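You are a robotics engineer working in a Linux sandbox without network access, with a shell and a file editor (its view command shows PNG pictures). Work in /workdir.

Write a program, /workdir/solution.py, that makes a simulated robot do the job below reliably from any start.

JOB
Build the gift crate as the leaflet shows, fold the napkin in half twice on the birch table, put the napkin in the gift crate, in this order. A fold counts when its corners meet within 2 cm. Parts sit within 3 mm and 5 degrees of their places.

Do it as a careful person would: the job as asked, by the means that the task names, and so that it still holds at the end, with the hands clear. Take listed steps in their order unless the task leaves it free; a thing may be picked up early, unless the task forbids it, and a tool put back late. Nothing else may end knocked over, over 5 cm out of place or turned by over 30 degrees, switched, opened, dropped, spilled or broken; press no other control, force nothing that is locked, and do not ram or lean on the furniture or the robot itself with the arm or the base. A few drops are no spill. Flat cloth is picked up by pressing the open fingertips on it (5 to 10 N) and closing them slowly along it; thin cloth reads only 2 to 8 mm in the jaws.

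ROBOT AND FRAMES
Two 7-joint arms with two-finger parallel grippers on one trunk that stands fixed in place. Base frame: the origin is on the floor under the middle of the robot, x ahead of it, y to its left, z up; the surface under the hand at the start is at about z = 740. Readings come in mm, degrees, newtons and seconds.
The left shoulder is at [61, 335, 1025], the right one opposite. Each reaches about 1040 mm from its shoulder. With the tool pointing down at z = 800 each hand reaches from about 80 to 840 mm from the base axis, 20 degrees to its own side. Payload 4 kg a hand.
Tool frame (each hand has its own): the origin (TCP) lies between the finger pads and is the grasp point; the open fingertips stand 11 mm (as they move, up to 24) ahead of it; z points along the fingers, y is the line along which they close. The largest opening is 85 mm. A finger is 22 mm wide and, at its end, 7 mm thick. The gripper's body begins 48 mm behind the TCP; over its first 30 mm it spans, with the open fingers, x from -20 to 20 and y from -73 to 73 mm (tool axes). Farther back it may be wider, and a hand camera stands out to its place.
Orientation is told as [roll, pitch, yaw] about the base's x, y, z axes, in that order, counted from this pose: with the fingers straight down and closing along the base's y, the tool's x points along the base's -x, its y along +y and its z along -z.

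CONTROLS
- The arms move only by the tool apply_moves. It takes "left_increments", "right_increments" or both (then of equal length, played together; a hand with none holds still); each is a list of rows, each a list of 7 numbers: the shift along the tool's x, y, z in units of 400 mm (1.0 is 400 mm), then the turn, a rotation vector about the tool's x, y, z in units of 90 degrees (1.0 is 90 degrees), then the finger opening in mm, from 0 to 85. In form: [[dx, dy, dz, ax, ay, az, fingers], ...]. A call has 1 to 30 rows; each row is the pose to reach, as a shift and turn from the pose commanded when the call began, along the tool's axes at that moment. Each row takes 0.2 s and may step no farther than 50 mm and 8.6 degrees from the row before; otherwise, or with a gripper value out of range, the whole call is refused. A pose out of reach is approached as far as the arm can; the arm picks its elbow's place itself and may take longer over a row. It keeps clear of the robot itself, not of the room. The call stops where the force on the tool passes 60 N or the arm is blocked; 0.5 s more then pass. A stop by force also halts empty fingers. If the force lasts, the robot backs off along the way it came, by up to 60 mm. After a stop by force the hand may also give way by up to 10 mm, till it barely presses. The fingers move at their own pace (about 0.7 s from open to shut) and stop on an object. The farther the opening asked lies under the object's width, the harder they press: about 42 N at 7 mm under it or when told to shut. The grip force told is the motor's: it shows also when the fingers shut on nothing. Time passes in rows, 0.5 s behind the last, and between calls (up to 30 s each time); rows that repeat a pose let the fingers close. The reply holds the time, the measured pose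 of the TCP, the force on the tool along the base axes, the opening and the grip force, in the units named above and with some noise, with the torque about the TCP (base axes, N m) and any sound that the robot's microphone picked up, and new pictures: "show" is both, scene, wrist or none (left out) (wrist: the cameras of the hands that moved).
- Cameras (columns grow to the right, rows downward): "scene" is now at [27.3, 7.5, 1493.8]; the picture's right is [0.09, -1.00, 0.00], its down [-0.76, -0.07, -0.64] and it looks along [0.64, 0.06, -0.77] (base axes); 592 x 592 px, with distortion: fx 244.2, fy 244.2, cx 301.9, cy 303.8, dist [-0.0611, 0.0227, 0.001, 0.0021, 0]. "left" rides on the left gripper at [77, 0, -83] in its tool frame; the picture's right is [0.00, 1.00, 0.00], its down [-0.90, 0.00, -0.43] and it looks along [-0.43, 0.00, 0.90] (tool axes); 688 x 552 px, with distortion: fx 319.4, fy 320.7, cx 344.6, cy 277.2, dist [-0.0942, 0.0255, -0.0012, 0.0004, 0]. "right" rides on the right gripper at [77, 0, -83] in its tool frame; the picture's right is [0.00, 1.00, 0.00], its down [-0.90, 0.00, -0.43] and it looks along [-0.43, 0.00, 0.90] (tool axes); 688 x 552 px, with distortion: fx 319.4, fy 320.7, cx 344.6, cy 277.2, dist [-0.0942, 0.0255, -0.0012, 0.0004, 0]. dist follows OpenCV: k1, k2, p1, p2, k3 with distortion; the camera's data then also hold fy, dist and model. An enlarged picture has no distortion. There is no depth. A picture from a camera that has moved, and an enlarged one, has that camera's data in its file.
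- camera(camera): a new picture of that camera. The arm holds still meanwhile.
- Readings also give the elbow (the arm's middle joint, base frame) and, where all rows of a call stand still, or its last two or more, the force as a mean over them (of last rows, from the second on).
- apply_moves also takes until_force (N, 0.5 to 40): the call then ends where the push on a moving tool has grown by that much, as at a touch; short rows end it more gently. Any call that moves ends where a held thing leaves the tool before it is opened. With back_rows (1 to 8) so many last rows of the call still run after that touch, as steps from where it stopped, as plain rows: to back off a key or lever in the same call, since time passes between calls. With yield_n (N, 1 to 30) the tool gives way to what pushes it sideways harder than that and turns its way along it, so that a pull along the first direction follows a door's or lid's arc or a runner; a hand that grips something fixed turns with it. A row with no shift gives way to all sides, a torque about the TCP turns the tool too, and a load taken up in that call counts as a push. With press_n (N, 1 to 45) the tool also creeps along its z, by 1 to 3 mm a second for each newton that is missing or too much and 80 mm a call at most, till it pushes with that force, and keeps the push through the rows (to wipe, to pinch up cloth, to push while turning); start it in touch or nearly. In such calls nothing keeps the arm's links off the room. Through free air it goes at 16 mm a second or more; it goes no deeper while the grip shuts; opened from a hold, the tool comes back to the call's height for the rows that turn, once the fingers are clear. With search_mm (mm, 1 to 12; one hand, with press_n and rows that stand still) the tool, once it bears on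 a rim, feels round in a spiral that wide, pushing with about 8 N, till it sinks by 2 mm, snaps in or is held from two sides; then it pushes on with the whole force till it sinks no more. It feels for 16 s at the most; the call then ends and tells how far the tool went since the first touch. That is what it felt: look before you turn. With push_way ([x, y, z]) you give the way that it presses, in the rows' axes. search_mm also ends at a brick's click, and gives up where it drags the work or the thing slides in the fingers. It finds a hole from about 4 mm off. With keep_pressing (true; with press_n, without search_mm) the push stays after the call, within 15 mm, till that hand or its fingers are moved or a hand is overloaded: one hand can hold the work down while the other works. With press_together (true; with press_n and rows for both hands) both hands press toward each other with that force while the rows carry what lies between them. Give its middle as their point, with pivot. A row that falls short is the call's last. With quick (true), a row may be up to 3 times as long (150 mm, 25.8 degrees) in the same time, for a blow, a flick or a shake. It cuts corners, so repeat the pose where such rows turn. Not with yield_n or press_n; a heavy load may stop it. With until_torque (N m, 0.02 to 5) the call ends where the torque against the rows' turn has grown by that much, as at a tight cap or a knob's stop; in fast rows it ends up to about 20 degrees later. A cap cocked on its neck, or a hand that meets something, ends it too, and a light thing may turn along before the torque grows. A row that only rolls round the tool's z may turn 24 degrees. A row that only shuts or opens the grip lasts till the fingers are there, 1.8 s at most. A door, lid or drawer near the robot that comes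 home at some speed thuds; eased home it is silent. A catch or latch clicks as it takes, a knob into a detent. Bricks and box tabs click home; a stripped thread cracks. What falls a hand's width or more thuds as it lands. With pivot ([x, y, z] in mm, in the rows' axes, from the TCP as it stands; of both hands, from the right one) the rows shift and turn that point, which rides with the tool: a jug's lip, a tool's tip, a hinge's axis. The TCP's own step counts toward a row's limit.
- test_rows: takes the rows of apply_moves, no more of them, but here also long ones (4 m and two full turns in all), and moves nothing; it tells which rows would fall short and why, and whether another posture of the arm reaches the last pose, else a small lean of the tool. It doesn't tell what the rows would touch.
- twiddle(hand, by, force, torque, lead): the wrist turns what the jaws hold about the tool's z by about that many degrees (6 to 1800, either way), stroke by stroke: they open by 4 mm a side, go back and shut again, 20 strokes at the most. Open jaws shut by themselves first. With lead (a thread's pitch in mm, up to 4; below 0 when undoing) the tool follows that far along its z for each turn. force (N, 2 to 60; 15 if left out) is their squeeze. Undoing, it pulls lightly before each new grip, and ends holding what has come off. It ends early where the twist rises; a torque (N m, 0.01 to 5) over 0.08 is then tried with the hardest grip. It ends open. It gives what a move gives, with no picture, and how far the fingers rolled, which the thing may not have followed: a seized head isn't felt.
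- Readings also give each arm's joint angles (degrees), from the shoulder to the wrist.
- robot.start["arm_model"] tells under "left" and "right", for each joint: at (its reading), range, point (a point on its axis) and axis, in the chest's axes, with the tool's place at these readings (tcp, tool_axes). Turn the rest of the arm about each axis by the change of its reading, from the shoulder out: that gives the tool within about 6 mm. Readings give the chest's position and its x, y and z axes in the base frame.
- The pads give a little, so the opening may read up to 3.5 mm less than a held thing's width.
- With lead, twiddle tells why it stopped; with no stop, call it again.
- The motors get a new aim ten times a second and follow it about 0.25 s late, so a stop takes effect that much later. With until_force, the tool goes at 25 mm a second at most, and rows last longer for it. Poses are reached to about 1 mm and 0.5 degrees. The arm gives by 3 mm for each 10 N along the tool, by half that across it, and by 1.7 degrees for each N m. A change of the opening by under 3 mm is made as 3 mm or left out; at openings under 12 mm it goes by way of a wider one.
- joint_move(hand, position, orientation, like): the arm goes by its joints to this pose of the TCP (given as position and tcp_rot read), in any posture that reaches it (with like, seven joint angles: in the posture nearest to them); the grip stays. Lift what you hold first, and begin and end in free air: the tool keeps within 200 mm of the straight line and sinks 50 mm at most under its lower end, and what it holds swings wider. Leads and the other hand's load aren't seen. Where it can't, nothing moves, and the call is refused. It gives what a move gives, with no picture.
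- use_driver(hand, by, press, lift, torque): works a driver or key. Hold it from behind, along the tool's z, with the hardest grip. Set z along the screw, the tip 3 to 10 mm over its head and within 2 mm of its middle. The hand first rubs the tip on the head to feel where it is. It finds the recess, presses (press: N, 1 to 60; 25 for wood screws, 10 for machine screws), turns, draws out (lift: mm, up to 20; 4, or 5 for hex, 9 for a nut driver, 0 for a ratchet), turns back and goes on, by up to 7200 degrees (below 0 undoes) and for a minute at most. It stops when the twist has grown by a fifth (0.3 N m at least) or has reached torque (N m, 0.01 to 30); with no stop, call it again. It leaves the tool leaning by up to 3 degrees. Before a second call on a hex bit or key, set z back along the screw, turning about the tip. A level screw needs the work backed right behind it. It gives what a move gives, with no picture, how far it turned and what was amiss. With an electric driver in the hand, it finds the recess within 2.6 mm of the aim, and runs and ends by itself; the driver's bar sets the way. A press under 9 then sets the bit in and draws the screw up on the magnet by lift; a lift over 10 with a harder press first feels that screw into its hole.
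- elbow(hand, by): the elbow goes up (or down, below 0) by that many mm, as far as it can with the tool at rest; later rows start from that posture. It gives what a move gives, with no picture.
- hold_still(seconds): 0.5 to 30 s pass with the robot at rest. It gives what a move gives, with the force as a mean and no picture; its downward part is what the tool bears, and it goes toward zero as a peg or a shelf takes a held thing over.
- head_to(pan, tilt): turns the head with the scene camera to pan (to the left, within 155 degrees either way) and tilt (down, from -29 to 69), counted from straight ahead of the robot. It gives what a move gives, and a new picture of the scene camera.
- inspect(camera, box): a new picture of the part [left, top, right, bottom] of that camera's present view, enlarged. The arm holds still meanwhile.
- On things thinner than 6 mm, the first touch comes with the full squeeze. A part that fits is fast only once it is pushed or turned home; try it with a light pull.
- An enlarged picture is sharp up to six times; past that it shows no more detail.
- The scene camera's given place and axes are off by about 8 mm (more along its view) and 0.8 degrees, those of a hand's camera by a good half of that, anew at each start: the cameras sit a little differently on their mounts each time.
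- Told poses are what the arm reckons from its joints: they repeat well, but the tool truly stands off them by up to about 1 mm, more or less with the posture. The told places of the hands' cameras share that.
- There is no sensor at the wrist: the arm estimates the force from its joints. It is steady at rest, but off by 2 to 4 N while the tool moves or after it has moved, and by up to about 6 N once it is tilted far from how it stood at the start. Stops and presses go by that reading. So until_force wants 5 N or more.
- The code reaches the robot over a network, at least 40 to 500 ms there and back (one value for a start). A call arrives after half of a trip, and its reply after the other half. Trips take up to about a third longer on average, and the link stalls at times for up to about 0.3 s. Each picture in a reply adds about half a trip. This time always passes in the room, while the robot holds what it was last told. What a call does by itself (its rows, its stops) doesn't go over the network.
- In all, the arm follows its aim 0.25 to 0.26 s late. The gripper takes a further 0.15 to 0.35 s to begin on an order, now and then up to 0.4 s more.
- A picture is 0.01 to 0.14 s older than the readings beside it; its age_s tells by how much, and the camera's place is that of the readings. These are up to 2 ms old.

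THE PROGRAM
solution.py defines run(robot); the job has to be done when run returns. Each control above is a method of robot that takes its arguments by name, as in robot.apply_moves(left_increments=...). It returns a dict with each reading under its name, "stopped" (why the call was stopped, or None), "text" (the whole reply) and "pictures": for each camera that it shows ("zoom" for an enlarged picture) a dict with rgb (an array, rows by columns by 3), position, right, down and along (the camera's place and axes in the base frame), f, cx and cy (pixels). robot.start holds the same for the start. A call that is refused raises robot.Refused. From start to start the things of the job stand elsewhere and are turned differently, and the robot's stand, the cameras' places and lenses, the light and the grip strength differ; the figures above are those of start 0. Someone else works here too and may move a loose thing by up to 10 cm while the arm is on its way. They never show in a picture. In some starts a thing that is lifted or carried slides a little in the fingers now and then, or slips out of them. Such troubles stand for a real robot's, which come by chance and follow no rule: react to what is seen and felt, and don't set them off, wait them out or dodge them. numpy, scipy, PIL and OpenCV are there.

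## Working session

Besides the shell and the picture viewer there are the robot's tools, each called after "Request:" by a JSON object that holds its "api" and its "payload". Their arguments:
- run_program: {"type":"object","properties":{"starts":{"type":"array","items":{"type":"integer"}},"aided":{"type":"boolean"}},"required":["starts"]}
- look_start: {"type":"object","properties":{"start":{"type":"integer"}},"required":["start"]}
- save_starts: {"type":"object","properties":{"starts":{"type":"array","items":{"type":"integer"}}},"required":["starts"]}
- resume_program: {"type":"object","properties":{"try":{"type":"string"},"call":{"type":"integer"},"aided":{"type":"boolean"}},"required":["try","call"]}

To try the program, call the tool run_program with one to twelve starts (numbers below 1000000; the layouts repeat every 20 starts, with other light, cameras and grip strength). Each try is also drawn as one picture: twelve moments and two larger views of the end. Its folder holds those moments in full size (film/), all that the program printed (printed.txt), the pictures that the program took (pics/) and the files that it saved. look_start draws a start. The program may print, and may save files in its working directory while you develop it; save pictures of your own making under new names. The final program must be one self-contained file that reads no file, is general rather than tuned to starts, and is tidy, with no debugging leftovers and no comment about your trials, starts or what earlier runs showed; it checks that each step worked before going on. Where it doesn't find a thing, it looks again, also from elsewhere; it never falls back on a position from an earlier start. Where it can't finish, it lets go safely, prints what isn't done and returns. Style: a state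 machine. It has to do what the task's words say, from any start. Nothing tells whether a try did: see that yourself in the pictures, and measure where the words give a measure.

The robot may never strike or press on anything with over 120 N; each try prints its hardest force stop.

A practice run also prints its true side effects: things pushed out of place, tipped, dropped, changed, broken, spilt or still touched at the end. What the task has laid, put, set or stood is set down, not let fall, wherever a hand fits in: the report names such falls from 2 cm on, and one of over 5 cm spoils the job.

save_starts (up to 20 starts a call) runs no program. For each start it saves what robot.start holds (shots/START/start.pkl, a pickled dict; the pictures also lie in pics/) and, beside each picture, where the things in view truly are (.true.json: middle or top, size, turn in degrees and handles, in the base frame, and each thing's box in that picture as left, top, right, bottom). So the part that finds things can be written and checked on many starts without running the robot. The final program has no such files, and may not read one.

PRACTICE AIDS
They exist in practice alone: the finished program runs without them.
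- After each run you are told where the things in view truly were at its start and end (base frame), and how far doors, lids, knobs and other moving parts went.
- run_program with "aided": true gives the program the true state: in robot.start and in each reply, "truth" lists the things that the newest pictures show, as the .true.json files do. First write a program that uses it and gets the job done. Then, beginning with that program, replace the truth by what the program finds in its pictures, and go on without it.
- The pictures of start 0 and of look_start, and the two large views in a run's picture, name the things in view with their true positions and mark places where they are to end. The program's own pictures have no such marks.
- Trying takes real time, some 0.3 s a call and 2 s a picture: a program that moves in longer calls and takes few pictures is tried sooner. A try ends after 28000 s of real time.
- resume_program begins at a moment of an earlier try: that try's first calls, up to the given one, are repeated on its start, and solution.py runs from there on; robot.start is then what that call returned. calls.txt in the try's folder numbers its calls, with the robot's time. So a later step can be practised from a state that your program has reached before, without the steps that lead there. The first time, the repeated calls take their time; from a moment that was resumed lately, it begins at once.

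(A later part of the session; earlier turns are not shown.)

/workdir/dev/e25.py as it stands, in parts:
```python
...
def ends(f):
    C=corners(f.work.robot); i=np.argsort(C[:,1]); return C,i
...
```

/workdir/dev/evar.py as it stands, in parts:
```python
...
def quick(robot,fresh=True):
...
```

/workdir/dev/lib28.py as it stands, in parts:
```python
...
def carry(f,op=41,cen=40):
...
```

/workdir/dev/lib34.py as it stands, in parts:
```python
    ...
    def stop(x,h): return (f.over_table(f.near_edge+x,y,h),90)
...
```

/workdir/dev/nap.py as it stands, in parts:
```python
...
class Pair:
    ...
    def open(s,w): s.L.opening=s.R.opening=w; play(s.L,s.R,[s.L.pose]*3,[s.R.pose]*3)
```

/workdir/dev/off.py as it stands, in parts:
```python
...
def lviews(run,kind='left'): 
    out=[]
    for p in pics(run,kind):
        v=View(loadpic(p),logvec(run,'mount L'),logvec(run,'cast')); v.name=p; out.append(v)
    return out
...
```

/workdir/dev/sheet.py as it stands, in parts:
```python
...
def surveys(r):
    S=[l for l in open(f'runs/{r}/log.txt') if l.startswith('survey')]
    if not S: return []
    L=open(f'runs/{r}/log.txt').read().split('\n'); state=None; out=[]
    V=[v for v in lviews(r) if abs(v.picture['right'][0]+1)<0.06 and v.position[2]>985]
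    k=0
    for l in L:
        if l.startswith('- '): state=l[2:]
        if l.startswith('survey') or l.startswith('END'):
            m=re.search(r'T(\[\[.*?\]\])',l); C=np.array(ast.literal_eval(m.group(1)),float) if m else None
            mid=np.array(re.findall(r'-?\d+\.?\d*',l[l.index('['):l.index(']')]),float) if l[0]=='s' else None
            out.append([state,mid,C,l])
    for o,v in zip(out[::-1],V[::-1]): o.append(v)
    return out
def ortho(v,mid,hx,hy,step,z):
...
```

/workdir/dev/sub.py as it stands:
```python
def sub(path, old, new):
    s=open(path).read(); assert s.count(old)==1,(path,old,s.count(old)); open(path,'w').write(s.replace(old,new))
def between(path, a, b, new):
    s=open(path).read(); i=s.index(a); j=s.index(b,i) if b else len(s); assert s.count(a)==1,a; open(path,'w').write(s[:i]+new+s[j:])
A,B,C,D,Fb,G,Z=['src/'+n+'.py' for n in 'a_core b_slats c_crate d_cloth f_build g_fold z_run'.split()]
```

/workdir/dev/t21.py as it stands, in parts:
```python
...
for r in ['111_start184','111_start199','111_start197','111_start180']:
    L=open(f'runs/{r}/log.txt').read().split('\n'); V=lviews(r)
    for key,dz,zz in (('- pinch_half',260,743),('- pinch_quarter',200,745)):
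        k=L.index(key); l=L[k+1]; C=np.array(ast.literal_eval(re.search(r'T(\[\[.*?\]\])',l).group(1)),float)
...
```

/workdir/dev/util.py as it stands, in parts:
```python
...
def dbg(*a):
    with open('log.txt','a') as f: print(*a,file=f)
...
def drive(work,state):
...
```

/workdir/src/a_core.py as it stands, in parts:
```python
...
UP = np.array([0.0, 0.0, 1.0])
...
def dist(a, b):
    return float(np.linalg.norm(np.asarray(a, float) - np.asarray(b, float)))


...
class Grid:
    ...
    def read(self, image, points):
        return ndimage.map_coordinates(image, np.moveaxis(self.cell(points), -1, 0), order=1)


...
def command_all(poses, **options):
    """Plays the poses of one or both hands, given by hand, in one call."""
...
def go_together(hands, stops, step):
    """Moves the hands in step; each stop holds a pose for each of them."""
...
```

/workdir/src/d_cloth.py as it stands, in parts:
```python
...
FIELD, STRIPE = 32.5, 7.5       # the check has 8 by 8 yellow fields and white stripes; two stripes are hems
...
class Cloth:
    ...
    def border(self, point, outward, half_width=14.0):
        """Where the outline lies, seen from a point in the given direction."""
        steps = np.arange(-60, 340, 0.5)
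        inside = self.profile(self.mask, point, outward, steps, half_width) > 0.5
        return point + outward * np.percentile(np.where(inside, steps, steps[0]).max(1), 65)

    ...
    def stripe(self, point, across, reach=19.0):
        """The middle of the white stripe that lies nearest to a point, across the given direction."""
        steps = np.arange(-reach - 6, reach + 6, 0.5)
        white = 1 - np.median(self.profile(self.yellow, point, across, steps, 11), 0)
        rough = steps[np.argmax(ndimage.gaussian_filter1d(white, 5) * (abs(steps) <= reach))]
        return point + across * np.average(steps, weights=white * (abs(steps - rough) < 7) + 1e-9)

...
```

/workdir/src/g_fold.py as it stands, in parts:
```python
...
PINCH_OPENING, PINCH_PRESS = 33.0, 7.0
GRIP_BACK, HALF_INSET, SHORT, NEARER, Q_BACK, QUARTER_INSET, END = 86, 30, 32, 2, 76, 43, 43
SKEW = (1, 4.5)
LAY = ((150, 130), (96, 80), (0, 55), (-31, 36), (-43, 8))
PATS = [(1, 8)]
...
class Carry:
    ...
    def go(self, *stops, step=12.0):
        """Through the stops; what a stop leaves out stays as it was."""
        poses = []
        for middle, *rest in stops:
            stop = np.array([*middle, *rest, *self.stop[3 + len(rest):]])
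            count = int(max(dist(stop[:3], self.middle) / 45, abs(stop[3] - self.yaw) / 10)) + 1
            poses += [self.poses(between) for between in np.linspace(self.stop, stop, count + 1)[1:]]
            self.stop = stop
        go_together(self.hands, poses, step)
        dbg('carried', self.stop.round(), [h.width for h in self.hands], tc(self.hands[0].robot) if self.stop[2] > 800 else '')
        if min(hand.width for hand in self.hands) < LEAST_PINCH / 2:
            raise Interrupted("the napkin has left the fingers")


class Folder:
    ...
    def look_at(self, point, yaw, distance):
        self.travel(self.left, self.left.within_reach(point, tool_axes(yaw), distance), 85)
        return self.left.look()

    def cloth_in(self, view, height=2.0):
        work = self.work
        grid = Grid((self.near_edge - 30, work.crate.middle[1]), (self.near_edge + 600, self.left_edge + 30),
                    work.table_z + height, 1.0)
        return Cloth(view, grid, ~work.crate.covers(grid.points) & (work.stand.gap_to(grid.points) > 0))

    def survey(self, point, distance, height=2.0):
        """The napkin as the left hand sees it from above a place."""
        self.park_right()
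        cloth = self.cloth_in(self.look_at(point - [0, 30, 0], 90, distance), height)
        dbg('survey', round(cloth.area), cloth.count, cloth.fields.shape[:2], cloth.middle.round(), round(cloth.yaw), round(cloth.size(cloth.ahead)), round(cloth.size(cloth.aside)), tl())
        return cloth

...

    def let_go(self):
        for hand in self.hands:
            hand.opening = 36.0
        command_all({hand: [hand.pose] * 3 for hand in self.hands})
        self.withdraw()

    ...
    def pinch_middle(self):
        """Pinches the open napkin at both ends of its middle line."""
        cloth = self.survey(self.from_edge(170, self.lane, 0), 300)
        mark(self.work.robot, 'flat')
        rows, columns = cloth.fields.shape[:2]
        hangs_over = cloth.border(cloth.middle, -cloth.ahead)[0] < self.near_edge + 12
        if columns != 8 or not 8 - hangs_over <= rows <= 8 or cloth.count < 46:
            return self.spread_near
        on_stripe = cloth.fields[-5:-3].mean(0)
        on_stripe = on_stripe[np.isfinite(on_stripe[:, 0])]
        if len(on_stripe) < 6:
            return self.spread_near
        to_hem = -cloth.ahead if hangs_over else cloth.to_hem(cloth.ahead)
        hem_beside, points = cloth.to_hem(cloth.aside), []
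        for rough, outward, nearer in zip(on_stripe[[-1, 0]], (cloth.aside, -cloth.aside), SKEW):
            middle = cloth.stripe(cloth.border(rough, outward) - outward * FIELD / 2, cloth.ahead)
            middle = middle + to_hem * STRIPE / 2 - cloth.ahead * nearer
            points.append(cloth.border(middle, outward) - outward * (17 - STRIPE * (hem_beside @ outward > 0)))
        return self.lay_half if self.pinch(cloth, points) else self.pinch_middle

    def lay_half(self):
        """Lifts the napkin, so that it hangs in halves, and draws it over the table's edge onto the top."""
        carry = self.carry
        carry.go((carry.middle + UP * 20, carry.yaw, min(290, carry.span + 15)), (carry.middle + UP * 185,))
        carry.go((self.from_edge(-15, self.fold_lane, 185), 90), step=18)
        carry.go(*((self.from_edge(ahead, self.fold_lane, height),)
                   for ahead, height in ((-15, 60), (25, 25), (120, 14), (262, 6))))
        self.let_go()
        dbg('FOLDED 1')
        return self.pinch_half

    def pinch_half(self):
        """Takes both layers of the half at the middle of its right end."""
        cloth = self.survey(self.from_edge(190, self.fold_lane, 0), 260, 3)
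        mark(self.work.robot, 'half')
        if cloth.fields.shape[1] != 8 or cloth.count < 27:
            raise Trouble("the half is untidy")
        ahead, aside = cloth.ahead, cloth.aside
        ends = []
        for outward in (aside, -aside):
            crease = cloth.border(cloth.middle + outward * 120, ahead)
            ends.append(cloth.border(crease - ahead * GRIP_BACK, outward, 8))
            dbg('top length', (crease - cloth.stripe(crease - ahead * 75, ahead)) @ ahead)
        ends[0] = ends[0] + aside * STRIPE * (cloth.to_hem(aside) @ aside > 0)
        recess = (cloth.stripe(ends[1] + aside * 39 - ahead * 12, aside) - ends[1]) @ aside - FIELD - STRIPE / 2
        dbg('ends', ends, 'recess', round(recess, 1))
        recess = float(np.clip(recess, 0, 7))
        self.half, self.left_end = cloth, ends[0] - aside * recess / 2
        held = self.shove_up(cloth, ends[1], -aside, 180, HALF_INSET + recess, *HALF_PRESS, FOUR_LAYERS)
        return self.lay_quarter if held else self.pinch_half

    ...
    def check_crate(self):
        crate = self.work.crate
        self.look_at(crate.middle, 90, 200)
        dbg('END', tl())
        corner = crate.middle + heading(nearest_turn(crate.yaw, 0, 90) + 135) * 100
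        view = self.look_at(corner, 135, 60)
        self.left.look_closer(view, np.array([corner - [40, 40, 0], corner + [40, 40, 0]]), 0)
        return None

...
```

```bash
cd /workdir; cp -r src keep/src_130; python3 - <<'F'
exec(open('dev/sub.py').read())
sub(G,'LAY = ((150, 130), (96, 80), (0, 55), (-31, 36), (-43, 8))','LAY = ((110, 170), (70, 140), (38, 105), (0, 62), (-31, 30), (-43, 8))\nSTRETCH, PINCH_INSET, BRUSH, BY_STRIPE = 15, 17, 0, True')
sub(G,"dbg('carried', self.stop.round(), [h.width for h in self.hands],","dbg('carried', self.stop.round(), [h.width for h in self.hands], [h.reply[h.side + '_ft_force'][1] for h in self.hands],")
sub(G,'outward * (17 - STRIPE','outward * (PINCH_INSET - STRIPE')
sub(G,'''        carry.go((carry.middle + UP * 20, carry.yaw, min(290, carry.span + 15)), (carry.middle + UP * 185,))
''','''        carry.go((carry.middle + UP * 20, carry.yaw, min(309 + STRETCH - 2 * PINCH_INSET, carry.span + STRETCH)), (carry.middle + UP * 50,))
        carry.go((carry.middle + UP * 135,))
''')
sub(G,'''(262, 6))))
        self.let_go()
''','''(262, 6))))
        self.let_go(np.array([BRUSH, 0, 4]))
''')
sub(G,'''    def let_go(self):
        for hand in self.hands:
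            hand.opening = 36.0
        command_all({hand: [hand.pose] * 3 for hand in self.hands})
''','''    def let_go(self, brush=UP):
        for hand in self.hands:
            hand.opening = 36.0
        command_all({hand: [hand.pose] * 3 for hand in self.hands})
        go_together(self.hands, [[(hand.position + brush, hand.axes) for hand in self.hands]], 6)
''')
sub(G,'''            ends.append(cloth.border(crease - ahead * GRIP_BACK, outward, 8))
''','''            on_stripe = cloth.stripe(crease - ahead * 72, ahead)
            ends.append(cloth.border(on_stripe - ahead * (GRIP_BACK - 73) if BY_STRIPE else crease - ahead * GRIP_BACK, outward, 8))
''')
sub(G,"        cloth = self.cloth_in(self.look_at(point - [0, 30, 0], 90, distance), height)\n","        cloth = self.cloth_in(self.look_at(point - [0, 30, 0], 90, distance), height)\n        dbg('cam', cloth.view.picture['position'])\n")
sub(G,"        self.look_at(crate.middle, 90, 200)\n","        dbg('cam', self.look_at(crate.middle, 90, 200).picture['position'])\n")
sub('dev/sheet.py',"""    V=[v for v in lviews(r) if abs(v.picture['right'][0]+1)<0.06 and v.position[2]>985]
""","""    V=lviews(r)
""")
sub('dev/sheet.py',"        if l.startswith('- '): state=l[2:]\n","        if l.startswith('- '): state=l[2:]\n        if l.startswith('cam '):\n            p=ast.literal_eval(l[4:]) if ',' in l else [float(x) for x in re.findall(r'-?\\d+\\.?\\d*',l)]; k+=[dist(v.picture['position'],p)<0.06 for v in V[k:]].index(True)+1\n")
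sub('dev/sheet.py',"out.append([state,mid,C,l])\n    for o,v in zip(out[::-1],V[::-1]): o.append(v)\n","out.append([state,mid,C,l,V[k-1]])\n")
F
grep -h "top length" runs/122*/log.txt runs/113*/log.txt | awk '{printf "%.0f ", $3}'; echo
cat dev/layouts.py | head -3 | cut -c1-300; cat dev/e59.py | head -20
cat > dev/fold <<'F'
# usage: fold "ORDER=..; VARS=.." ; napkin part only (no building), constants overridden by layout
cd /workdir; (cat dev/layouts.py dev/lib38.py; cat <<'G'
def run(robot):
    w,f=quick(robot); k=w.layout
    V=VARS[(ORDER.index(k) if k in ORDER else 0)%len(VARS)]; globals().update(V); dbg('VAR',k,V)
    w.locate_crate=lambda *a: None
    drive(w,f.get_to_know)
G
echo "$1") > dev/evar.py; bash dev/mk evar
F
sed -n '/^def calibrate_on_pegs/,/^$/p' src/c_crate.py
```

```text
70 75 69 76 65 72 71 76 71 75 71 75 69 74 69 75 71 63 69 75 65 61 69 76 68 75 69 76 70 76 69 74 70 76 70 75 67 66 
LAYOUTS={0: {'crate': ([453.0, -53.0, 751.0], -12.0), 'stand': ([628.3491589986261, -201.34494218417478, 740.0], -1.0), 'tray': ([671.4, 377.2, 756], -10.5), 'edges': (258.0, 635.0)}, 1: {'crate': ([400.0, -20.0, 751.0], 17.0), 'stand': ([572.3491589986261, -172.34494218417478, 740.0], -1.0), 'tray'
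@scratch
def run(w,f,robot):
    k=ORDER.index(w.layout); V=VARS[k%len(VARS)]; globals().update(V); dbg('VAR',w.layout,V)
    drive(w,f.get_to_know)
def calibrate_on_pegs(views, crate):
    """A camera's mount error from pictures of the finished crate, and how far (pixels) the pegs then stray."""
    values = np.zeros(10)
```

```bash
cd /workdir; sed -n '/^def peg_fit/,$p;' src/c_crate.py | head -5; grep -n "^def \|^class " src/c_crate.py; sed -n '/^def calibrate_on_pegs/,/^def /p' src/c_crate.py; grep -h "^mount L" runs/107*/log.txt | head -3
```

```text
14:class Crate:
33:def slid_mean(image, offsets):
42:def find_crate(view, grid, built, about_yaw):
71:def peg_outline(view, foot, covered):
85:def peg_in_hole(view, foot, slat_top):
91:def fit_crate(views, crate, built, reach, pegs):
125:def see_peg_tip(view, guess, reach):
136:def calibrate_on_pegs(views, crate):
157:def slat_sits(view, place):
176:class Stand:
196:def paper(red, blue):
200:def find_stand(views, table_z):
def calibrate_on_pegs(views, crate):
    """A camera's mount error from pictures of the finished crate, and how far (pixels) the pegs then stray."""
    values = np.zeros(10)

    def tips(values):
        return Crate(crate.middle + values[6:9], crate.yaw + values[9]).pegs() + UP * (PEG_HEIGHT - 2.5)

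    for reach in (18, 5):
        pixels = np.array([[see_peg_tip(view, tip, reach) for tip in tips(values)] for view in views])

        def errors(values):
            for view in views:
                view.set_mount(values[:6])
            missed = [view.project(tips(values)) for view in views] - pixels
            return np.concatenate([missed.ravel(), values / [15, 15, 15, 2, 2, 2, 3, 3, 2, 1]])

        values = optimize.least_squares(errors, values, loss="cauchy", f_scale=reach / 8).x
    dbg('pegs', values)
    return values[:6], float(np.percentile(abs(errors(values)[:-10]), 75))


def slat_sits(view, place):
mount L [-1.61 -2.17 -1.06  0.19  0.22 -0.12] 0.19205822283402085
mount L [ 0.06  4.02  1.41  0.36 -0.04  0.1 ] 0.2601554049178958
mount L [-3.22  2.09  0.94 -0.05  0.65  0.16] 0.34027405828237534
```

```bash
cd /workdir; sed -i 's/= 86, 30, 32, 2, 76, 43, 43/= 86, 30, 32, 7, 76, 43, 43/' src/g_fold.py; bash dev/fold "ORDER=list(range(1,13)); VARS=[dict(STRETCH=15,BRUSH=20),dict(STRETCH=7,BRUSH=20),dict(STRETCH=9,PINCH_INSET=13,BRUSH=20),dict(STRETCH=9,PINCH_INSET=21,BRUSH=20)]"
```

```text
(no output)
```

Request:
{"api": "run_program", "payload": {"starts": [261,262,263,264,265,266,267,268,269,270,271,272], "aided": true}}

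```text
start 261: the program ran to its end; ended at 240 s after 133 calls; force stops 0; side effects: none; picture: runs/131_start261/film.png
truly, at the start (base frame, mm): gift crate middle [400.0, -20.0, 770.0], turned -73.0 degrees; purple slat middle [218.0, -189.0, 744.0], turned -89.0 degrees; purple slat middle [284.0, -320.0, 752.0], turned -90.0 degrees; orange slat middle [461.0, -318.0, 752.0], turned -90.0 degrees; orange slat middle [497.0, -320.0, 752.0], turned -90.0 degrees; purple slat middle [319.0, -322.0, 752.0], turned -90.0 degrees; purple slat middle [355.0, -318.0, 752.0], turned -90.0 degrees; orange slat middle [636.0, -317.0, 744.0], turned -90.0 degrees; orange slat middle [568.0, -318.0, 752.0], turned -90.0 degrees; purple slat middle [390.0, -320.0, 752.0], turned -90.0 degrees; purple slat middle [426.0, -322.0, 752.0], turned -90.0 degrees; napkin middle [614.0, 462.0, 759.0], its own corners [[557.0, 567.0, 745.0], [519.0, 389.0, 756.0], [669.0, 353.0, 745.0], [712.0, 529.0, 745.0]], 30% lying open; birch table top [498.0, 100.0, 740.0], turned -90.0 degrees; gift crate top [400.0, -20.0, 751.0], turned -73.0 degrees; slat board middle [408.0, -320.0, 744.0], turned -90.0 degrees; crate leaflet middle [670.0, 36.0, 873.0], turned -91.0 degrees
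truly, at the end (base frame, mm): gift crate middle [400.0, -20.0, 770.0], turned -73.0 degrees; purple slat middle [218.0, -189.0, 744.0], turned -89.0 degrees; purple slat middle [284.0, -320.0, 752.0], turned -90.0 degrees; orange slat middle [461.0, -318.0, 752.0], turned -90.0 degrees; orange slat middle [497.0, -320.0, 752.0], turned -90.0 degrees; purple slat middle [319.0, -322.0, 752.0], turned -90.0 degrees; purple slat middle [355.0, -318.0, 752.0], turned -90.0 degrees; orange slat middle [636.0, -317.0, 744.0], turned -90.0 degrees; orange slat middle [568.0, -318.0, 752.0], turned -90.0 degrees; purple slat middle [390.0, -320.0, 752.0], turned -90.0 degrees; purple slat middle [426.0, -322.0, 752.0], turned -90.0 degrees; napkin middle [614.0, 462.0, 759.0], its own corners [[557.0, 567.0, 745.0], [519.0, 389.0, 756.0], [669.0, 353.0, 745.0], [712.0, 529.0, 745.0]], 30% lying open; birch table top [498.0, 100.0, 740.0], turned -90.0 degrees; gift crate top [400.0, -20.0, 751.0], turned -73.0 degrees; slat board middle [408.0, -320.0, 744.0], turned -90.0 degrees; napkin tray middle [615.0, 460.0, 748.0], turned -101.0 degrees

start 262: the program ran to its end; ended at 295 s after 162 calls; force stops 0; side effects: none; picture: runs/131_start262/film.png
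truly, at the start (base frame, mm): gift crate middle [412.0, -24.0, 770.0], turned -102.0 degrees; purple slat middle [248.0, -318.0, 752.0], turned -90.0 degrees; purple slat middle [284.0, -320.0, 752.0], turned -90.0 degrees; orange slat middle [461.0, -318.0, 752.0], turned -90.0 degrees; orange slat middle [673.0, -325.0, 744.0], turned 87.0 degrees; purple slat middle [319.0, -322.0, 752.0], turned -90.0 degrees; purple slat middle [355.0, -318.0, 752.0], turned -90.0 degrees; orange slat middle [532.0, -322.0, 752.0], turned -90.0 degrees; orange slat middle [568.0, -318.0, 752.0], turned -90.0 degrees; purple slat middle [390.0, -320.0, 752.0], turned -90.0 degrees; purple slat middle [426.0, -322.0, 752.0], turned -90.0 degrees; napkin middle [661.0, 436.0, 759.0], its own corners [[597.0, 538.0, 745.0], [570.0, 358.0, 756.0], [722.0, 331.0, 745.0], [754.0, 509.0, 745.0]], 30% lying open; birch table top [498.0, 100.0, 740.0], turned -90.0 degrees; gift crate top [412.0, -24.0, 751.0], turned -102.0 degrees; slat board middle [408.0, -320.0, 744.0], turned -90.0 degrees; crate leaflet middle [676.0, 55.0, 873.0], turned -90.0 degrees
truly, at the end (base frame, mm): gift crate middle [412.0, -24.0, 770.0], turned -102.0 degrees; purple slat middle [248.0, -318.0, 752.0], turned -90.0 degrees; purple slat middle [284.0, -320.0, 752.0], turned -90.0 degrees; orange slat middle [461.0, -318.0, 752.0], turned -90.0 degrees; orange slat middle [673.0, -325.0, 744.0], turned 87.0 degrees; purple slat middle [319.0, -322.0, 752.0], turned -90.0 degrees; purple slat middle [355.0, -318.0, 752.0], turned -90.0 degrees; orange slat middle [532.0, -322.0, 752.0], turned -90.0 degrees; orange slat middle [568.0, -318.0, 752.0], turned -90.0 degrees; purple slat middle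 [390.0, -320.0, 752.0], turned -90.0 degrees; purple slat middle [426.0, -322.0, 752.0], turned -90.0 degrees; napkin middle [414.0, -29.0, 759.0], its own corners [[357.0, 57.0, 753.0], [359.0, 68.0, 755.0], [357.0, 55.0, 756.0], [363.0, 49.0, 752.0]], 23% lying open; birch table top [498.0, 100.0, 740.0], turned -90.0 degrees; gift crate top [412.0, -24.0, 751.0], turned -102.0 degrees; crate leaflet middle [676.0, 55.0, 873.0], turned -90.0 degrees; slat board middle [408.0, -320.0, 744.0], turned -90.0 degrees

start 263: the program ran to its end; ended at 315 s after 159 calls; force stops 0; side effects: none; picture: runs/131_start263/film.png
truly, at the start (base frame, mm): gift crate middle [391.0, -134.0, 770.0], turned -84.0 degrees; purple slat middle [248.0, -418.0, 752.0], turned -90.0 degrees; purple slat middle [284.0, -420.0, 752.0], turned -90.0 degrees; orange slat middle [461.0, -418.0, 752.0], turned -90.0 degrees; orange slat middle [497.0, -420.0, 752.0], turned -90.0 degrees; purple slat middle [319.0, -422.0, 752.0], turned -90.0 degrees; purple slat middle [355.0, -418.0, 752.0], turned -90.0 degrees; orange slat middle [532.0, -422.0, 752.0], turned -90.0 degrees; orange slat middle [685.0, -449.0, 744.0], turned -71.0 degrees; purple slat middle [390.0, -420.0, 752.0], turned -90.0 degrees; purple slat middle [426.0, -422.0, 752.0], turned -90.0 degrees; napkin middle [671.0, 365.0, 759.0], its own corners [[601.0, 463.0, 745.0], [585.0, 281.0, 756.0], [739.0, 264.0, 745.0], [760.0, 444.0, 745.0]], 30% lying open; birch table top [498.0, 0.0, 740.0], turned -90.0 degrees; gift crate top [391.0, -134.0, 751.0], turned -84.0 degrees; slat board middle [408.0, -420.0, 744.0], turned -90.0 degrees; crate leaflet middle [649.0, -48.0, 873.0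], turned -90.0 degrees
truly, at the end (base frame, mm): gift crate middle [391.0, -134.0, 770.0], turned -84.0 degrees; purple slat middle [248.0, -418.0, 752.0], turned -90.0 degrees; purple slat middle [284.0, -420.0, 752.0], turned -90.0 degrees; orange slat middle [461.0, -418.0, 752.0], turned -90.0 degrees; orange slat middle [497.0, -420.0, 752.0], turned -90.0 degrees; purple slat middle [319.0, -422.0, 752.0], turned -90.0 degrees; purple slat middle [355.0, -418.0, 752.0], turned -90.0 degrees; orange slat middle [532.0, -422.0, 752.0], turned -90.0 degrees; orange slat middle [685.0, -449.0, 744.0], turned -71.0 degrees; purple slat middle [390.0, -420.0, 752.0], turned -90.0 degrees; purple slat middle [426.0, -422.0, 752.0], turned -90.0 degrees; napkin middle [389.0, -145.0, 760.0], its own corners [[294.0, -99.0, 756.0], [305.0, -85.0, 756.0], [295.0, -92.0, 761.0], [315.0, -89.0, 752.0]], 24% lying open; birch table top [498.0, 0.0, 740.0], turned -90.0 degrees; gift crate top [391.0, -134.0, 751.0], turned -84.0 degrees; slat board middle [408.0, -420.0, 744.0], turned -90.0 degrees; crate leaflet middle [649.0, -48.0, 873.0], turned -90.0 degrees

start 264: the program ran to its end; ended at 342 s after 163 calls; force stops 0; side effects: none; picture: runs/131_start264/film.png
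truly, at the start (base frame, mm): gift crate middle [381.0, -112.0, 770.0], turned -106.0 degrees; purple slat middle [248.0, -418.0, 752.0], turned -90.0 degrees; purple slat middle [284.0, -420.0, 752.0], turned -90.0 degrees; orange slat middle [461.0, -418.0, 752.0], turned -90.0 degrees; orange slat middle [497.0, -420.0, 752.0], turned -90.0 degrees; purple slat middle [319.0, -422.0, 752.0], turned -90.0 degrees; purple slat middle [355.0, -418.0, 752.0], turned -90.0 degrees; orange slat middle [532.0, -422.0, 752.0], turned -90.0 degrees; orange slat middle [673.0, -349.0, 749.0], turned -20.0 degrees; purple slat middle [390.0, -420.0, 752.0], turned -90.0 degrees; purple slat middle [426.0, -422.0, 752.0], turned -90.0 degrees; napkin middle [589.0, 286.0, 759.0], its own corners [[514.0, 380.0, 745.0], [508.0, 198.0, 756.0], [662.0, 188.0, 745.0], [674.0, 370.0, 745.0]], 30% lying open; birch table top [498.0, 0.0, 740.0], turned -90.0 degrees; gift crate top [381.0, -112.0, 751.0], turned -106.0 degrees; crate leaflet middle [676.0, -49.0, 873.0], turned -89.0 degrees; slat board middle [408.0, -420.0, 744.0], turned -90.0 degrees
truly, at the end (base frame, mm): gift crate middle [381.0, -112.0, 770.0], turned -106.0 degrees; purple slat middle [248.0, -418.0, 752.0], turned -90.0 degrees; purple slat middle [284.0, -420.0, 752.0], turned -90.0 degrees; orange slat middle [461.0, -418.0, 752.0], turned -90.0 degrees; orange slat middle [497.0, -420.0, 752.0], turned -90.0 degrees; purple slat middle [319.0, -422.0, 752.0], turned -90.0 degrees; purple slat middle [355.0, -418.0, 752.0], turned -90.0 degrees; orange slat middle [532.0, -422.0, 752.0], turned -90.0 degrees; orange slat middle [673.0, -349.0, 749.0], turned -20.0 degrees; purple slat middle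 [390.0, -420.0, 752.0], turned -90.0 degrees; purple slat middle [426.0, -422.0, 752.0], turned -90.0 degrees; napkin middle [405.0, -60.0, 760.0], its own corners [[450.0, 85.0, 741.0], [463.0, 56.0, 744.0], [326.0, -21.0, 753.0], [361.0, 12.0, 754.0]], 29% lying open; birch table top [498.0, 0.0, 740.0], turned -90.0 degrees; gift crate top [381.0, -112.0, 751.0], turned -106.0 degrees; slat board middle [408.0, -420.0, 744.0], turned -90.0 degrees; crate leaflet middle [676.0, -49.0, 873.0], turned -89.0 degrees

start 265: the program ran to its end; ended at 318 s after 166 calls; force stops 0; side effects: none; picture: runs/131_start265/film.png
truly, at the start (base frame, mm): gift crate middle [404.0, -109.0, 770.0], turned -85.0 degrees; purple slat middle [240.0, -425.0, 752.0], turned -89.0 degrees; purple slat middle [276.0, -426.0, 752.0], turned -89.0 degrees; orange slat middle [453.0, -419.0, 752.0], turned -89.0 degrees; orange slat middle [514.0, -470.0, 752.0], turned -94.0 degrees; purple slat middle [312.0, -427.0, 752.0], turned -89.0 degrees; purple slat middle [347.0, -422.0, 752.0], turned -89.0 degrees; orange slat middle [696.0, -446.0, 744.0], turned -106.0 degrees; orange slat middle [560.0, -417.0, 752.0], turned -89.0 degrees; purple slat middle [382.0, -423.0, 752.0], turned -89.0 degrees; purple slat middle [418.0, -424.0, 752.0], turned -89.0 degrees; napkin middle [629.0, 319.0, 759.0], its own corners [[518.0, 365.0, 745.0], [600.0, 203.0, 756.0], [740.0, 269.0, 745.0], [662.0, 433.0, 745.0]], 30% lying open; birch table top [498.0, 0.0, 740.0], turned -90.0 degrees; gift crate top [404.0, -109.0, 751.0], turned -85.0 degrees; slat board middle [400.0, -423.0, 744.0], turned -89.0 degrees; crate leaflet middle [654.0, -57.0,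 873.0], turned -88.0 degrees
truly, at the end (base frame, mm): gift crate middle [404.0, -109.0, 770.0], turned -85.0 degrees; purple slat middle [240.0, -425.0, 752.0], turned -89.0 degrees; purple slat middle [276.0, -426.0, 752.0], turned -89.0 degrees; orange slat middle [453.0, -419.0, 752.0], turned -89.0 degrees; orange slat middle [514.0, -470.0, 752.0], turned -94.0 degrees; purple slat middle [312.0, -427.0, 752.0], turned -89.0 degrees; purple slat middle [347.0, -422.0, 752.0], turned -89.0 degrees; orange slat middle [696.0, -446.0, 744.0], turned -106.0 degrees; orange slat middle [560.0, -417.0, 752.0], turned -89.0 degrees; purple slat middle [382.0, -423.0, 752.0], turned -89.0 degrees; purple slat middle [418.0, -424.0, 752.0], turned -89.0 degrees; napkin middle [403.0, -114.0, 760.0], its own corners [[313.0, -68.0, 755.0], [314.0, -64.0, 756.0], [328.0, -85.0, 770.0], [331.0, -90.0, 752.0]], 22% lying open; birch table top [498.0, 0.0, 740.0], turned -90.0 degrees; gift crate top [404.0, -109.0, 751.0], turned -85.0 degrees; slat board middle [400.0, -423.0, 744.0], turned -89.0 degrees; crate leaflet middle [654.0, -57.0, 873.0], turned -88.0 degrees

start 266: the program ran to its end; ended at 134 s after 56 calls; force stops 0; side effects: none; picture: runs/131_start266/film.png
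truly, at the start (base frame, mm): gift crate middle [388.0, -170.0, 770.0], turned -110.0 degrees; purple slat middle [224.0, -502.0, 744.0], turned 88.0 degrees; purple slat middle [284.0, -470.0, 752.0], turned -90.0 degrees; orange slat middle [461.0, -468.0, 752.0], turned -90.0 degrees; orange slat middle [497.0, -470.0, 752.0], turned -90.0 degrees; purple slat middle [319.0, -472.0, 752.0], turned -90.0 degrees; purple slat middle [355.0, -468.0, 752.0], turned -90.0 degrees; orange slat middle [532.0, -472.0, 752.0], turned -90.0 degrees; orange slat middle [700.0, -472.0, 744.0], turned 117.0 degrees; purple slat middle [390.0, -470.0, 752.0], turned -90.0 degrees; purple slat middle [426.0, -472.0, 752.0], turned -90.0 degrees; napkin middle [656.0, 243.0, 759.0], its own corners [[577.0, 334.0, 745.0], [578.0, 152.0, 756.0], [732.0, 149.0, 745.0], [737.0, 330.0, 745.0]], 30% lying open; birch table top [498.0, -50.0, 740.0], turned -90.0 degrees; gift crate top [388.0, -170.0, 751.0], turned -110.0 degrees; slat board middle [408.0, -470.0, 744.0], turned -90.0 degrees; crate leaflet middle [677.0, -93.0, 873.0], turned -89.0 degrees
truly, at the end (base frame, mm): gift crate middle [388.0, -170.0, 770.0], turned -110.0 degrees; purple slat middle [224.0, -502.0, 744.0], turned 88.0 degrees; purple slat middle [284.0, -470.0, 752.0], turned -90.0 degrees; orange slat middle [461.0, -468.0, 752.0], turned -90.0 degrees; orange slat middle [497.0, -470.0, 752.0], turned -90.0 degrees; purple slat middle [319.0, -472.0, 752.0], turned -90.0 degrees; purple slat middle [355.0, -468.0, 752.0], turned -90.0 degrees; orange slat middle [532.0, -472.0, 752.0], turned -90.0 degrees; orange slat middle [700.0, -472.0, 744.0], turned 117.0 degrees; purple slat middle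 [390.0, -470.0, 752.0], turned -90.0 degrees; purple slat middle [426.0, -472.0, 752.0], turned -90.0 degrees; napkin middle [309.0, 296.0, 746.0], its own corners [[287.0, 409.0, 740.0], [207.0, 110.0, 741.0], [496.0, 224.0, 742.0], [403.0, 418.0, 741.0]], 64% lying open; birch table top [498.0, -50.0, 740.0], turned -90.0 degrees; gift crate top [388.0, -170.0, 751.0], turned -110.0 degrees; slat board middle [408.0, -470.0, 744.0], turned -90.0 degrees; napkin tray middle [657.0, 242.0, 748.0], turned -89.0 degrees

start 267: the program ran to its end; ended at 300 s after 130 calls; force stops 0; side effects: none; picture: runs/131_start267/film.png
truly, at the start (base frame, mm): gift crate middle [413.0, -169.0, 770.0], turned -100.0 degrees; purple slat middle [248.0, -468.0, 752.0], turned -90.0 degrees; purple slat middle [284.0, -470.0, 752.0], turned -90.0 degrees; orange slat middle [461.0, -468.0, 752.0], turned -90.0 degrees; orange slat middle [497.0, -470.0, 752.0], turned -90.0 degrees; purple slat middle [324.0, -441.0, 752.0], turned 91.0 degrees; purple slat middle [355.0, -468.0, 752.0], turned -90.0 degrees; orange slat middle [698.0, -494.0, 744.0], turned 104.0 degrees; orange slat middle [541.0, -529.0, 752.0], turned 93.0 degrees; purple slat middle [390.0, -470.0, 752.0], turned -90.0 degrees; purple slat middle [426.0, -472.0, 752.0], turned -90.0 degrees; napkin middle [675.0, 279.0, 759.0], its own corners [[599.0, 372.0, 745.0], [594.0, 191.0, 756.0], [748.0, 182.0, 745.0], [759.0, 363.0, 745.0]], 30% lying open; birch table top [498.0, -50.0, 740.0], turned -90.0 degrees; gift crate top [413.0, -169.0, 751.0], turned -100.0 degrees; slat board middle [408.0, -470.0, 744.0], turned -90.0 degrees; crate leaflet middle [667.0, -96.0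, 873.0], turned -91.0 degrees
truly, at the end (base frame, mm): gift crate middle [413.0, -169.0, 770.0], turned -100.0 degrees; purple slat middle [248.0, -468.0, 752.0], turned -90.0 degrees; purple slat middle [284.0, -470.0, 752.0], turned -90.0 degrees; orange slat middle [461.0, -468.0, 752.0], turned -90.0 degrees; orange slat middle [497.0, -470.0, 752.0], turned -90.0 degrees; purple slat middle [324.0, -441.0, 752.0], turned 91.0 degrees; purple slat middle [355.0, -468.0, 752.0], turned -90.0 degrees; orange slat middle [698.0, -494.0, 744.0], turned 104.0 degrees; orange slat middle [541.0, -529.0, 752.0], turned 93.0 degrees; purple slat middle [390.0, -470.0, 752.0], turned -90.0 degrees; purple slat middle [426.0, -472.0, 752.0], turned -90.0 degrees; napkin middle [364.0, 261.0, 749.0], its own corners [[305.0, 311.0, 742.0], [223.0, 168.0, 741.0], [540.0, 177.0, 742.0], [491.0, 362.0, 741.0]], 56% lying open; birch table top [498.0, -50.0, 740.0], turned -90.0 degrees; gift crate top [413.0, -169.0, 751.0], turned -100.0 degrees; slat board middle [408.0, -470.0, 744.0], turned -90.0 degrees; napkin tray middle [676.0, 278.0, 748.0], turned -91.0 degrees

start 268: the program ran to its end; ended at 237 s after 132 calls; force stops 0; side effects: none; picture: runs/131_start268/film.png
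truly, at the start (base frame, mm): gift crate middle [404.0, -46.0, 770.0], turned -92.0 degrees; purple slat middle [237.0, -272.0, 752.0], turned 94.0 degrees; purple slat middle [284.0, -320.0, 752.0], turned -90.0 degrees; orange slat middle [461.0, -318.0, 752.0], turned -90.0 degrees; orange slat middle [497.0, -320.0, 752.0], turned -90.0 degrees; purple slat middle [319.0, -322.0, 752.0], turned -90.0 degrees; purple slat middle [355.0, -318.0, 752.0], turned -90.0 degrees; orange slat middle [532.0, -322.0, 752.0], turned -90.0 degrees; orange slat middle [707.0, -320.0, 744.0], turned -62.0 degrees; purple slat middle [390.0, -320.0, 752.0], turned -90.0 degrees; purple slat middle [426.0, -322.0, 752.0], turned -90.0 degrees; napkin middle [657.0, 411.0, 759.0], its own corners [[565.0, 490.0, 745.0], [593.0, 310.0, 756.0], [746.0, 329.0, 745.0], [724.0, 509.0, 745.0]], 30% lying open; birch table top [498.0, 100.0, 740.0], turned -90.0 degrees; gift crate top [404.0, -46.0, 751.0], turned -92.0 degrees; slat board middle [408.0, -320.0, 744.0], turned -90.0 degrees; crate leaflet middle [666.0, 60.0, 873.0], turned -91.0 degrees
truly, at the end (base frame, mm): gift crate middle [404.0, -46.0, 770.0], turned -92.0 degrees; purple slat middle [237.0, -272.0, 752.0], turned 94.0 degrees; purple slat middle [284.0, -320.0, 752.0], turned -90.0 degrees; orange slat middle [461.0, -318.0, 752.0], turned -90.0 degrees; orange slat middle [497.0, -320.0, 752.0], turned -90.0 degrees; purple slat middle [319.0, -322.0, 752.0], turned -90.0 degrees; purple slat middle [355.0, -318.0, 752.0], turned -90.0 degrees; orange slat middle [532.0, -322.0, 752.0], turned -90.0 degrees; orange slat middle [707.0, -320.0, 744.0], turned -62.0 degrees; purple slat middle [390.0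, -320.0, 752.0], turned -90.0 degrees; purple slat middle [426.0, -322.0, 752.0], turned -90.0 degrees; napkin middle [657.0, 411.0, 759.0], its own corners [[565.0, 490.0, 745.0], [593.0, 310.0, 756.0], [746.0, 329.0, 745.0], [724.0, 509.0, 745.0]], 30% lying open; birch table top [498.0, 100.0, 740.0], turned -90.0 degrees; gift crate top [404.0, -46.0, 751.0], turned -92.0 degrees; slat board middle [408.0, -320.0, 744.0], turned -90.0 degrees; napkin tray middle [658.0, 410.0, 748.0], turned -81.0 degrees

start 269: the program ran to its end; ended at 108 s after 51 calls; force stops 0; side effects: none; picture: runs/131_start269/film.png
truly, at the start (base frame, mm): gift crate middle [464.0, -178.0, 770.0], turned -96.0 degrees; purple slat middle [292.0, -474.0, 752.0], turned -88.0 degrees; purple slat middle [327.0, -475.0, 752.0], turned -88.0 degrees; orange slat middle [505.0, -467.0, 752.0], turned -88.0 degrees; orange slat middle [540.0, -468.0, 752.0], turned -88.0 degrees; purple slat middle [363.0, -476.0, 752.0], turned -88.0 degrees; purple slat middle [398.0, -470.0, 752.0], turned -88.0 degrees; orange slat middle [576.0, -469.0, 752.0], turned -88.0 degrees; orange slat middle [743.0, -466.0, 744.0], turned -65.0 degrees; purple slat middle [434.0, -471.0, 752.0], turned -88.0 degrees; purple slat middle [469.0, -472.0, 752.0], turned -88.0 degrees; napkin middle [674.0, 353.0, 759.0], its own corners [[627.0, 463.0, 745.0], [572.0, 290.0, 756.0], [717.0, 239.0, 745.0], [778.0, 410.0, 745.0]], 30% lying open; birch table top [548.0, -50.0, 740.0], turned -90.0 degrees; gift crate top [464.0, -178.0, 751.0], turned -96.0 degrees; slat board middle [451.0, -471.0, 744.0], turned -88.0 degrees; crate leaflet middle [718.0, -94.0, 873.0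], turned -90.0 degrees
truly, at the end (base frame, mm): gift crate middle [464.0, -178.0, 770.0], turned -96.0 degrees; purple slat middle [292.0, -474.0, 752.0], turned -88.0 degrees; purple slat middle [327.0, -475.0, 752.0], turned -88.0 degrees; orange slat middle [505.0, -467.0, 752.0], turned -88.0 degrees; orange slat middle [540.0, -468.0, 752.0], turned -88.0 degrees; purple slat middle [363.0, -476.0, 752.0], turned -88.0 degrees; purple slat middle [398.0, -470.0, 752.0], turned -88.0 degrees; orange slat middle [576.0, -469.0, 752.0], turned -88.0 degrees; orange slat middle [743.0, -466.0, 744.0], turned -65.0 degrees; purple slat middle [434.0, -471.0, 752.0], turned -88.0 degrees; purple slat middle [469.0, -472.0, 752.0], turned -88.0 degrees; napkin middle [307.0, 214.0, 739.0], its own corners [[256.0, 295.0, 667.0], [240.0, 62.0, 720.0], [506.0, 190.0, 742.0], [270.0, 402.0, 741.0]], 60% lying open; birch table top [548.0, -50.0, 740.0], turned -90.0 degrees; gift crate top [464.0, -178.0, 751.0], turned -96.0 degrees; slat board middle [451.0, -471.0, 744.0], turned -88.0 degrees; napkin tray middle [675.0, 351.0, 748.0], turned -107.0 degrees

start 270: the program ran to its end; ended at 370 s after 170 calls; force stops 0; side effects: none; picture: runs/131_start270/film.png
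truly, at the start (base frame, mm): gift crate middle [420.0, -177.0, 770.0], turned -98.0 degrees; purple slat middle [248.0, -468.0, 752.0], turned -90.0 degrees; purple slat middle [284.0, -470.0, 752.0], turned -90.0 degrees; orange slat middle [461.0, -468.0, 752.0], turned -90.0 degrees; orange slat middle [497.0, -470.0, 752.0], turned -90.0 degrees; purple slat middle [319.0, -472.0, 752.0], turned -90.0 degrees; purple slat middle [355.0, -468.0, 752.0], turned -90.0 degrees; orange slat middle [532.0, -472.0, 752.0], turned -90.0 degrees; orange slat middle [664.0, -395.0, 749.0], turned -158.0 degrees; purple slat middle [390.0, -470.0, 752.0], turned -90.0 degrees; purple slat middle [426.0, -472.0, 752.0], turned -90.0 degrees; napkin middle [659.0, 278.0, 759.0], its own corners [[610.0, 387.0, 745.0], [558.0, 213.0, 756.0], [705.0, 165.0, 745.0], [762.0, 337.0, 745.0]], 30% lying open; birch table top [498.0, -50.0, 740.0], turned -90.0 degrees; gift crate top [420.0, -177.0, 751.0], turned -98.0 degrees; slat board middle [408.0, -470.0, 744.0], turned -90.0 degrees; crate leaflet middle [675.0, -98.0, 873.0], turned -89.0 degrees
truly, at the end (base frame, mm): gift crate middle [420.0, -177.0, 770.0], turned -98.0 degrees; purple slat middle [248.0, -468.0, 752.0], turned -90.0 degrees; purple slat middle [284.0, -470.0, 752.0], turned -90.0 degrees; orange slat middle [461.0, -468.0, 752.0], turned -90.0 degrees; orange slat middle [497.0, -470.0, 752.0], turned -90.0 degrees; purple slat middle [319.0, -472.0, 752.0], turned -90.0 degrees; purple slat middle [355.0, -468.0, 752.0], turned -90.0 degrees; orange slat middle [532.0, -472.0, 752.0], turned -90.0 degrees; orange slat middle [664.0, -395.0, 749.0], turned -158.0 degrees; purple slat middle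 [390.0, -470.0, 752.0], turned -90.0 degrees; purple slat middle [426.0, -472.0, 752.0], turned -90.0 degrees; napkin middle [427.0, -191.0, 759.0], its own corners [[377.0, -102.0, 755.0], [380.0, -102.0, 756.0], [360.0, -135.0, 753.0], [384.0, -102.0, 753.0]], 24% lying open; birch table top [498.0, -50.0, 740.0], turned -90.0 degrees; gift crate top [420.0, -177.0, 751.0], turned -98.0 degrees; crate leaflet middle [675.0, -98.0, 873.0], turned -89.0 degrees; slat board middle [408.0, -470.0, 744.0], turned -90.0 degrees

start 271: the program ran to its end; ended at 453 s after 213 calls; force stops 0; side effects: none; picture: runs/131_start271/film.png
truly, at the start (base frame, mm): gift crate middle [453.0, -188.0, 770.0], turned -94.0 degrees; purple slat middle [292.0, -409.0, 752.0], turned -93.0 degrees; purple slat middle [334.0, -470.0, 752.0], turned -90.0 degrees; orange slat middle [511.0, -468.0, 752.0], turned -90.0 degrees; orange slat middle [547.0, -470.0, 752.0], turned -90.0 degrees; purple slat middle [365.0, -517.0, 752.0], turned 89.0 degrees; purple slat middle [405.0, -468.0, 752.0], turned -90.0 degrees; orange slat middle [582.0, -472.0, 752.0], turned -90.0 degrees; orange slat middle [708.0, -471.0, 744.0], turned 117.0 degrees; purple slat middle [440.0, -470.0, 752.0], turned -90.0 degrees; purple slat middle [476.0, -472.0, 752.0], turned -90.0 degrees; napkin middle [658.0, 317.0, 759.0], its own corners [[584.0, 412.0, 745.0], [576.0, 230.0, 756.0], [730.0, 219.0, 745.0], [743.0, 400.0, 745.0]], 30% lying open; birch table top [548.0, -50.0, 740.0], turned -90.0 degrees; gift crate top [453.0, -188.0, 751.0], turned -94.0 degrees; slat board middle [458.0, -470.0, 744.0], turned -90.0 degrees; crate leaflet middle [698.0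, -108.0, 873.0], turned -89.0 degrees
truly, at the end (base frame, mm): gift crate middle [453.0, -188.0, 770.0], turned -94.0 degrees; purple slat middle [292.0, -409.0, 752.0], turned -93.0 degrees; purple slat middle [334.0, -470.0, 752.0], turned -90.0 degrees; orange slat middle [511.0, -468.0, 752.0], turned -90.0 degrees; orange slat middle [547.0, -470.0, 752.0], turned -90.0 degrees; purple slat middle [365.0, -517.0, 752.0], turned 89.0 degrees; purple slat middle [405.0, -468.0, 752.0], turned -90.0 degrees; orange slat middle [582.0, -472.0, 752.0], turned -90.0 degrees; orange slat middle [708.0, -471.0, 744.0], turned 117.0 degrees; purple slat middle [440.0, -470.0, 752.0], turned -90.0 degrees; purple slat middle [476.0, -472.0, 752.0], turned -90.0 degrees; napkin middle [430.0, 231.0, 743.0], its own corners [[361.0, 389.0, 742.0], [380.0, 74.0, 742.0], [344.0, 72.0, 741.0], [349.0, 392.0, 743.0]], 55% lying open; birch table top [548.0, -50.0, 740.0], turned -90.0 degrees; gift crate top [453.0, -188.0, 751.0], turned -94.0 degrees; crate leaflet middle [698.0, -108.0, 873.0], turned -89.0 degrees; slat board middle [458.0, -470.0, 744.0], turned -90.0 degrees

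start 272: the program ran to its end; ended at 302 s after 132 calls; force stops 0; side effects: none; picture: runs/131_start272/film.png
truly, at the start (base frame, mm): gift crate middle [473.0, -202.0, 770.0], turned -87.0 degrees; purple slat middle [287.0, -407.0, 752.0], turned -96.0 degrees; purple slat middle [334.0, -470.0, 752.0], turned -90.0 degrees; orange slat middle [762.0, -470.0, 744.0], turned 105.0 degrees; orange slat middle [547.0, -470.0, 752.0], turned -90.0 degrees; purple slat middle [369.0, -472.0, 752.0], turned -90.0 degrees; purple slat middle [405.0, -468.0, 752.0], turned -90.0 degrees; orange slat middle [582.0, -472.0, 752.0], turned -90.0 degrees; orange slat middle [618.0, -468.0, 752.0], turned -90.0 degrees; purple slat middle [440.0, -470.0, 752.0], turned -90.0 degrees; purple slat middle [476.0, -472.0, 752.0], turned -90.0 degrees; napkin middle [661.0, 291.0, 759.0], its own corners [[573.0, 373.0, 745.0], [594.0, 192.0, 756.0], [748.0, 205.0, 745.0], [732.0, 386.0, 745.0]], 30% lying open; birch table top [548.0, -50.0, 740.0], turned -90.0 degrees; gift crate top [473.0, -202.0, 751.0], turned -87.0 degrees; slat board middle [458.0, -470.0, 744.0], turned -90.0 degrees; crate leaflet middle [723.0, -96.0, 873.0], turned -92.0 degrees
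truly, at the end (base frame, mm): gift crate middle [473.0, -202.0, 770.0], turned -87.0 degrees; purple slat middle [287.0, -407.0, 752.0], turned -96.0 degrees; purple slat middle [334.0, -470.0, 752.0], turned -90.0 degrees; orange slat middle [762.0, -470.0, 744.0], turned 105.0 degrees; orange slat middle [547.0, -470.0, 752.0], turned -90.0 degrees; purple slat middle [369.0, -472.0, 752.0], turned -90.0 degrees; purple slat middle [405.0, -468.0, 752.0], turned -90.0 degrees; orange slat middle [582.0, -472.0, 752.0], turned -90.0 degrees; orange slat middle [618.0, -468.0, 752.0], turned -90.0 degrees; purple slat middle [440.0, -470.0, 752.0], turned -90.0 degrees; purple slat middle [476.0, -472.0, 752.0], turned -90.0 degrees; napkin middle [661.0, 291.0, 759.0], its own corners [[573.0, 373.0, 745.0], [594.0, 192.0, 756.0], [748.0, 205.0, 745.0], [732.0, 386.0, 745.0]], 30% lying open; birch table top [548.0, -50.0, 740.0], turned -90.0 degrees; gift crate top [473.0, -202.0, 751.0], turned -87.0 degrees; slat board middle [458.0, -470.0, 744.0], turned -90.0 degrees; napkin tray middle [663.0, 290.0, 748.0], turned -83.0 degrees
```

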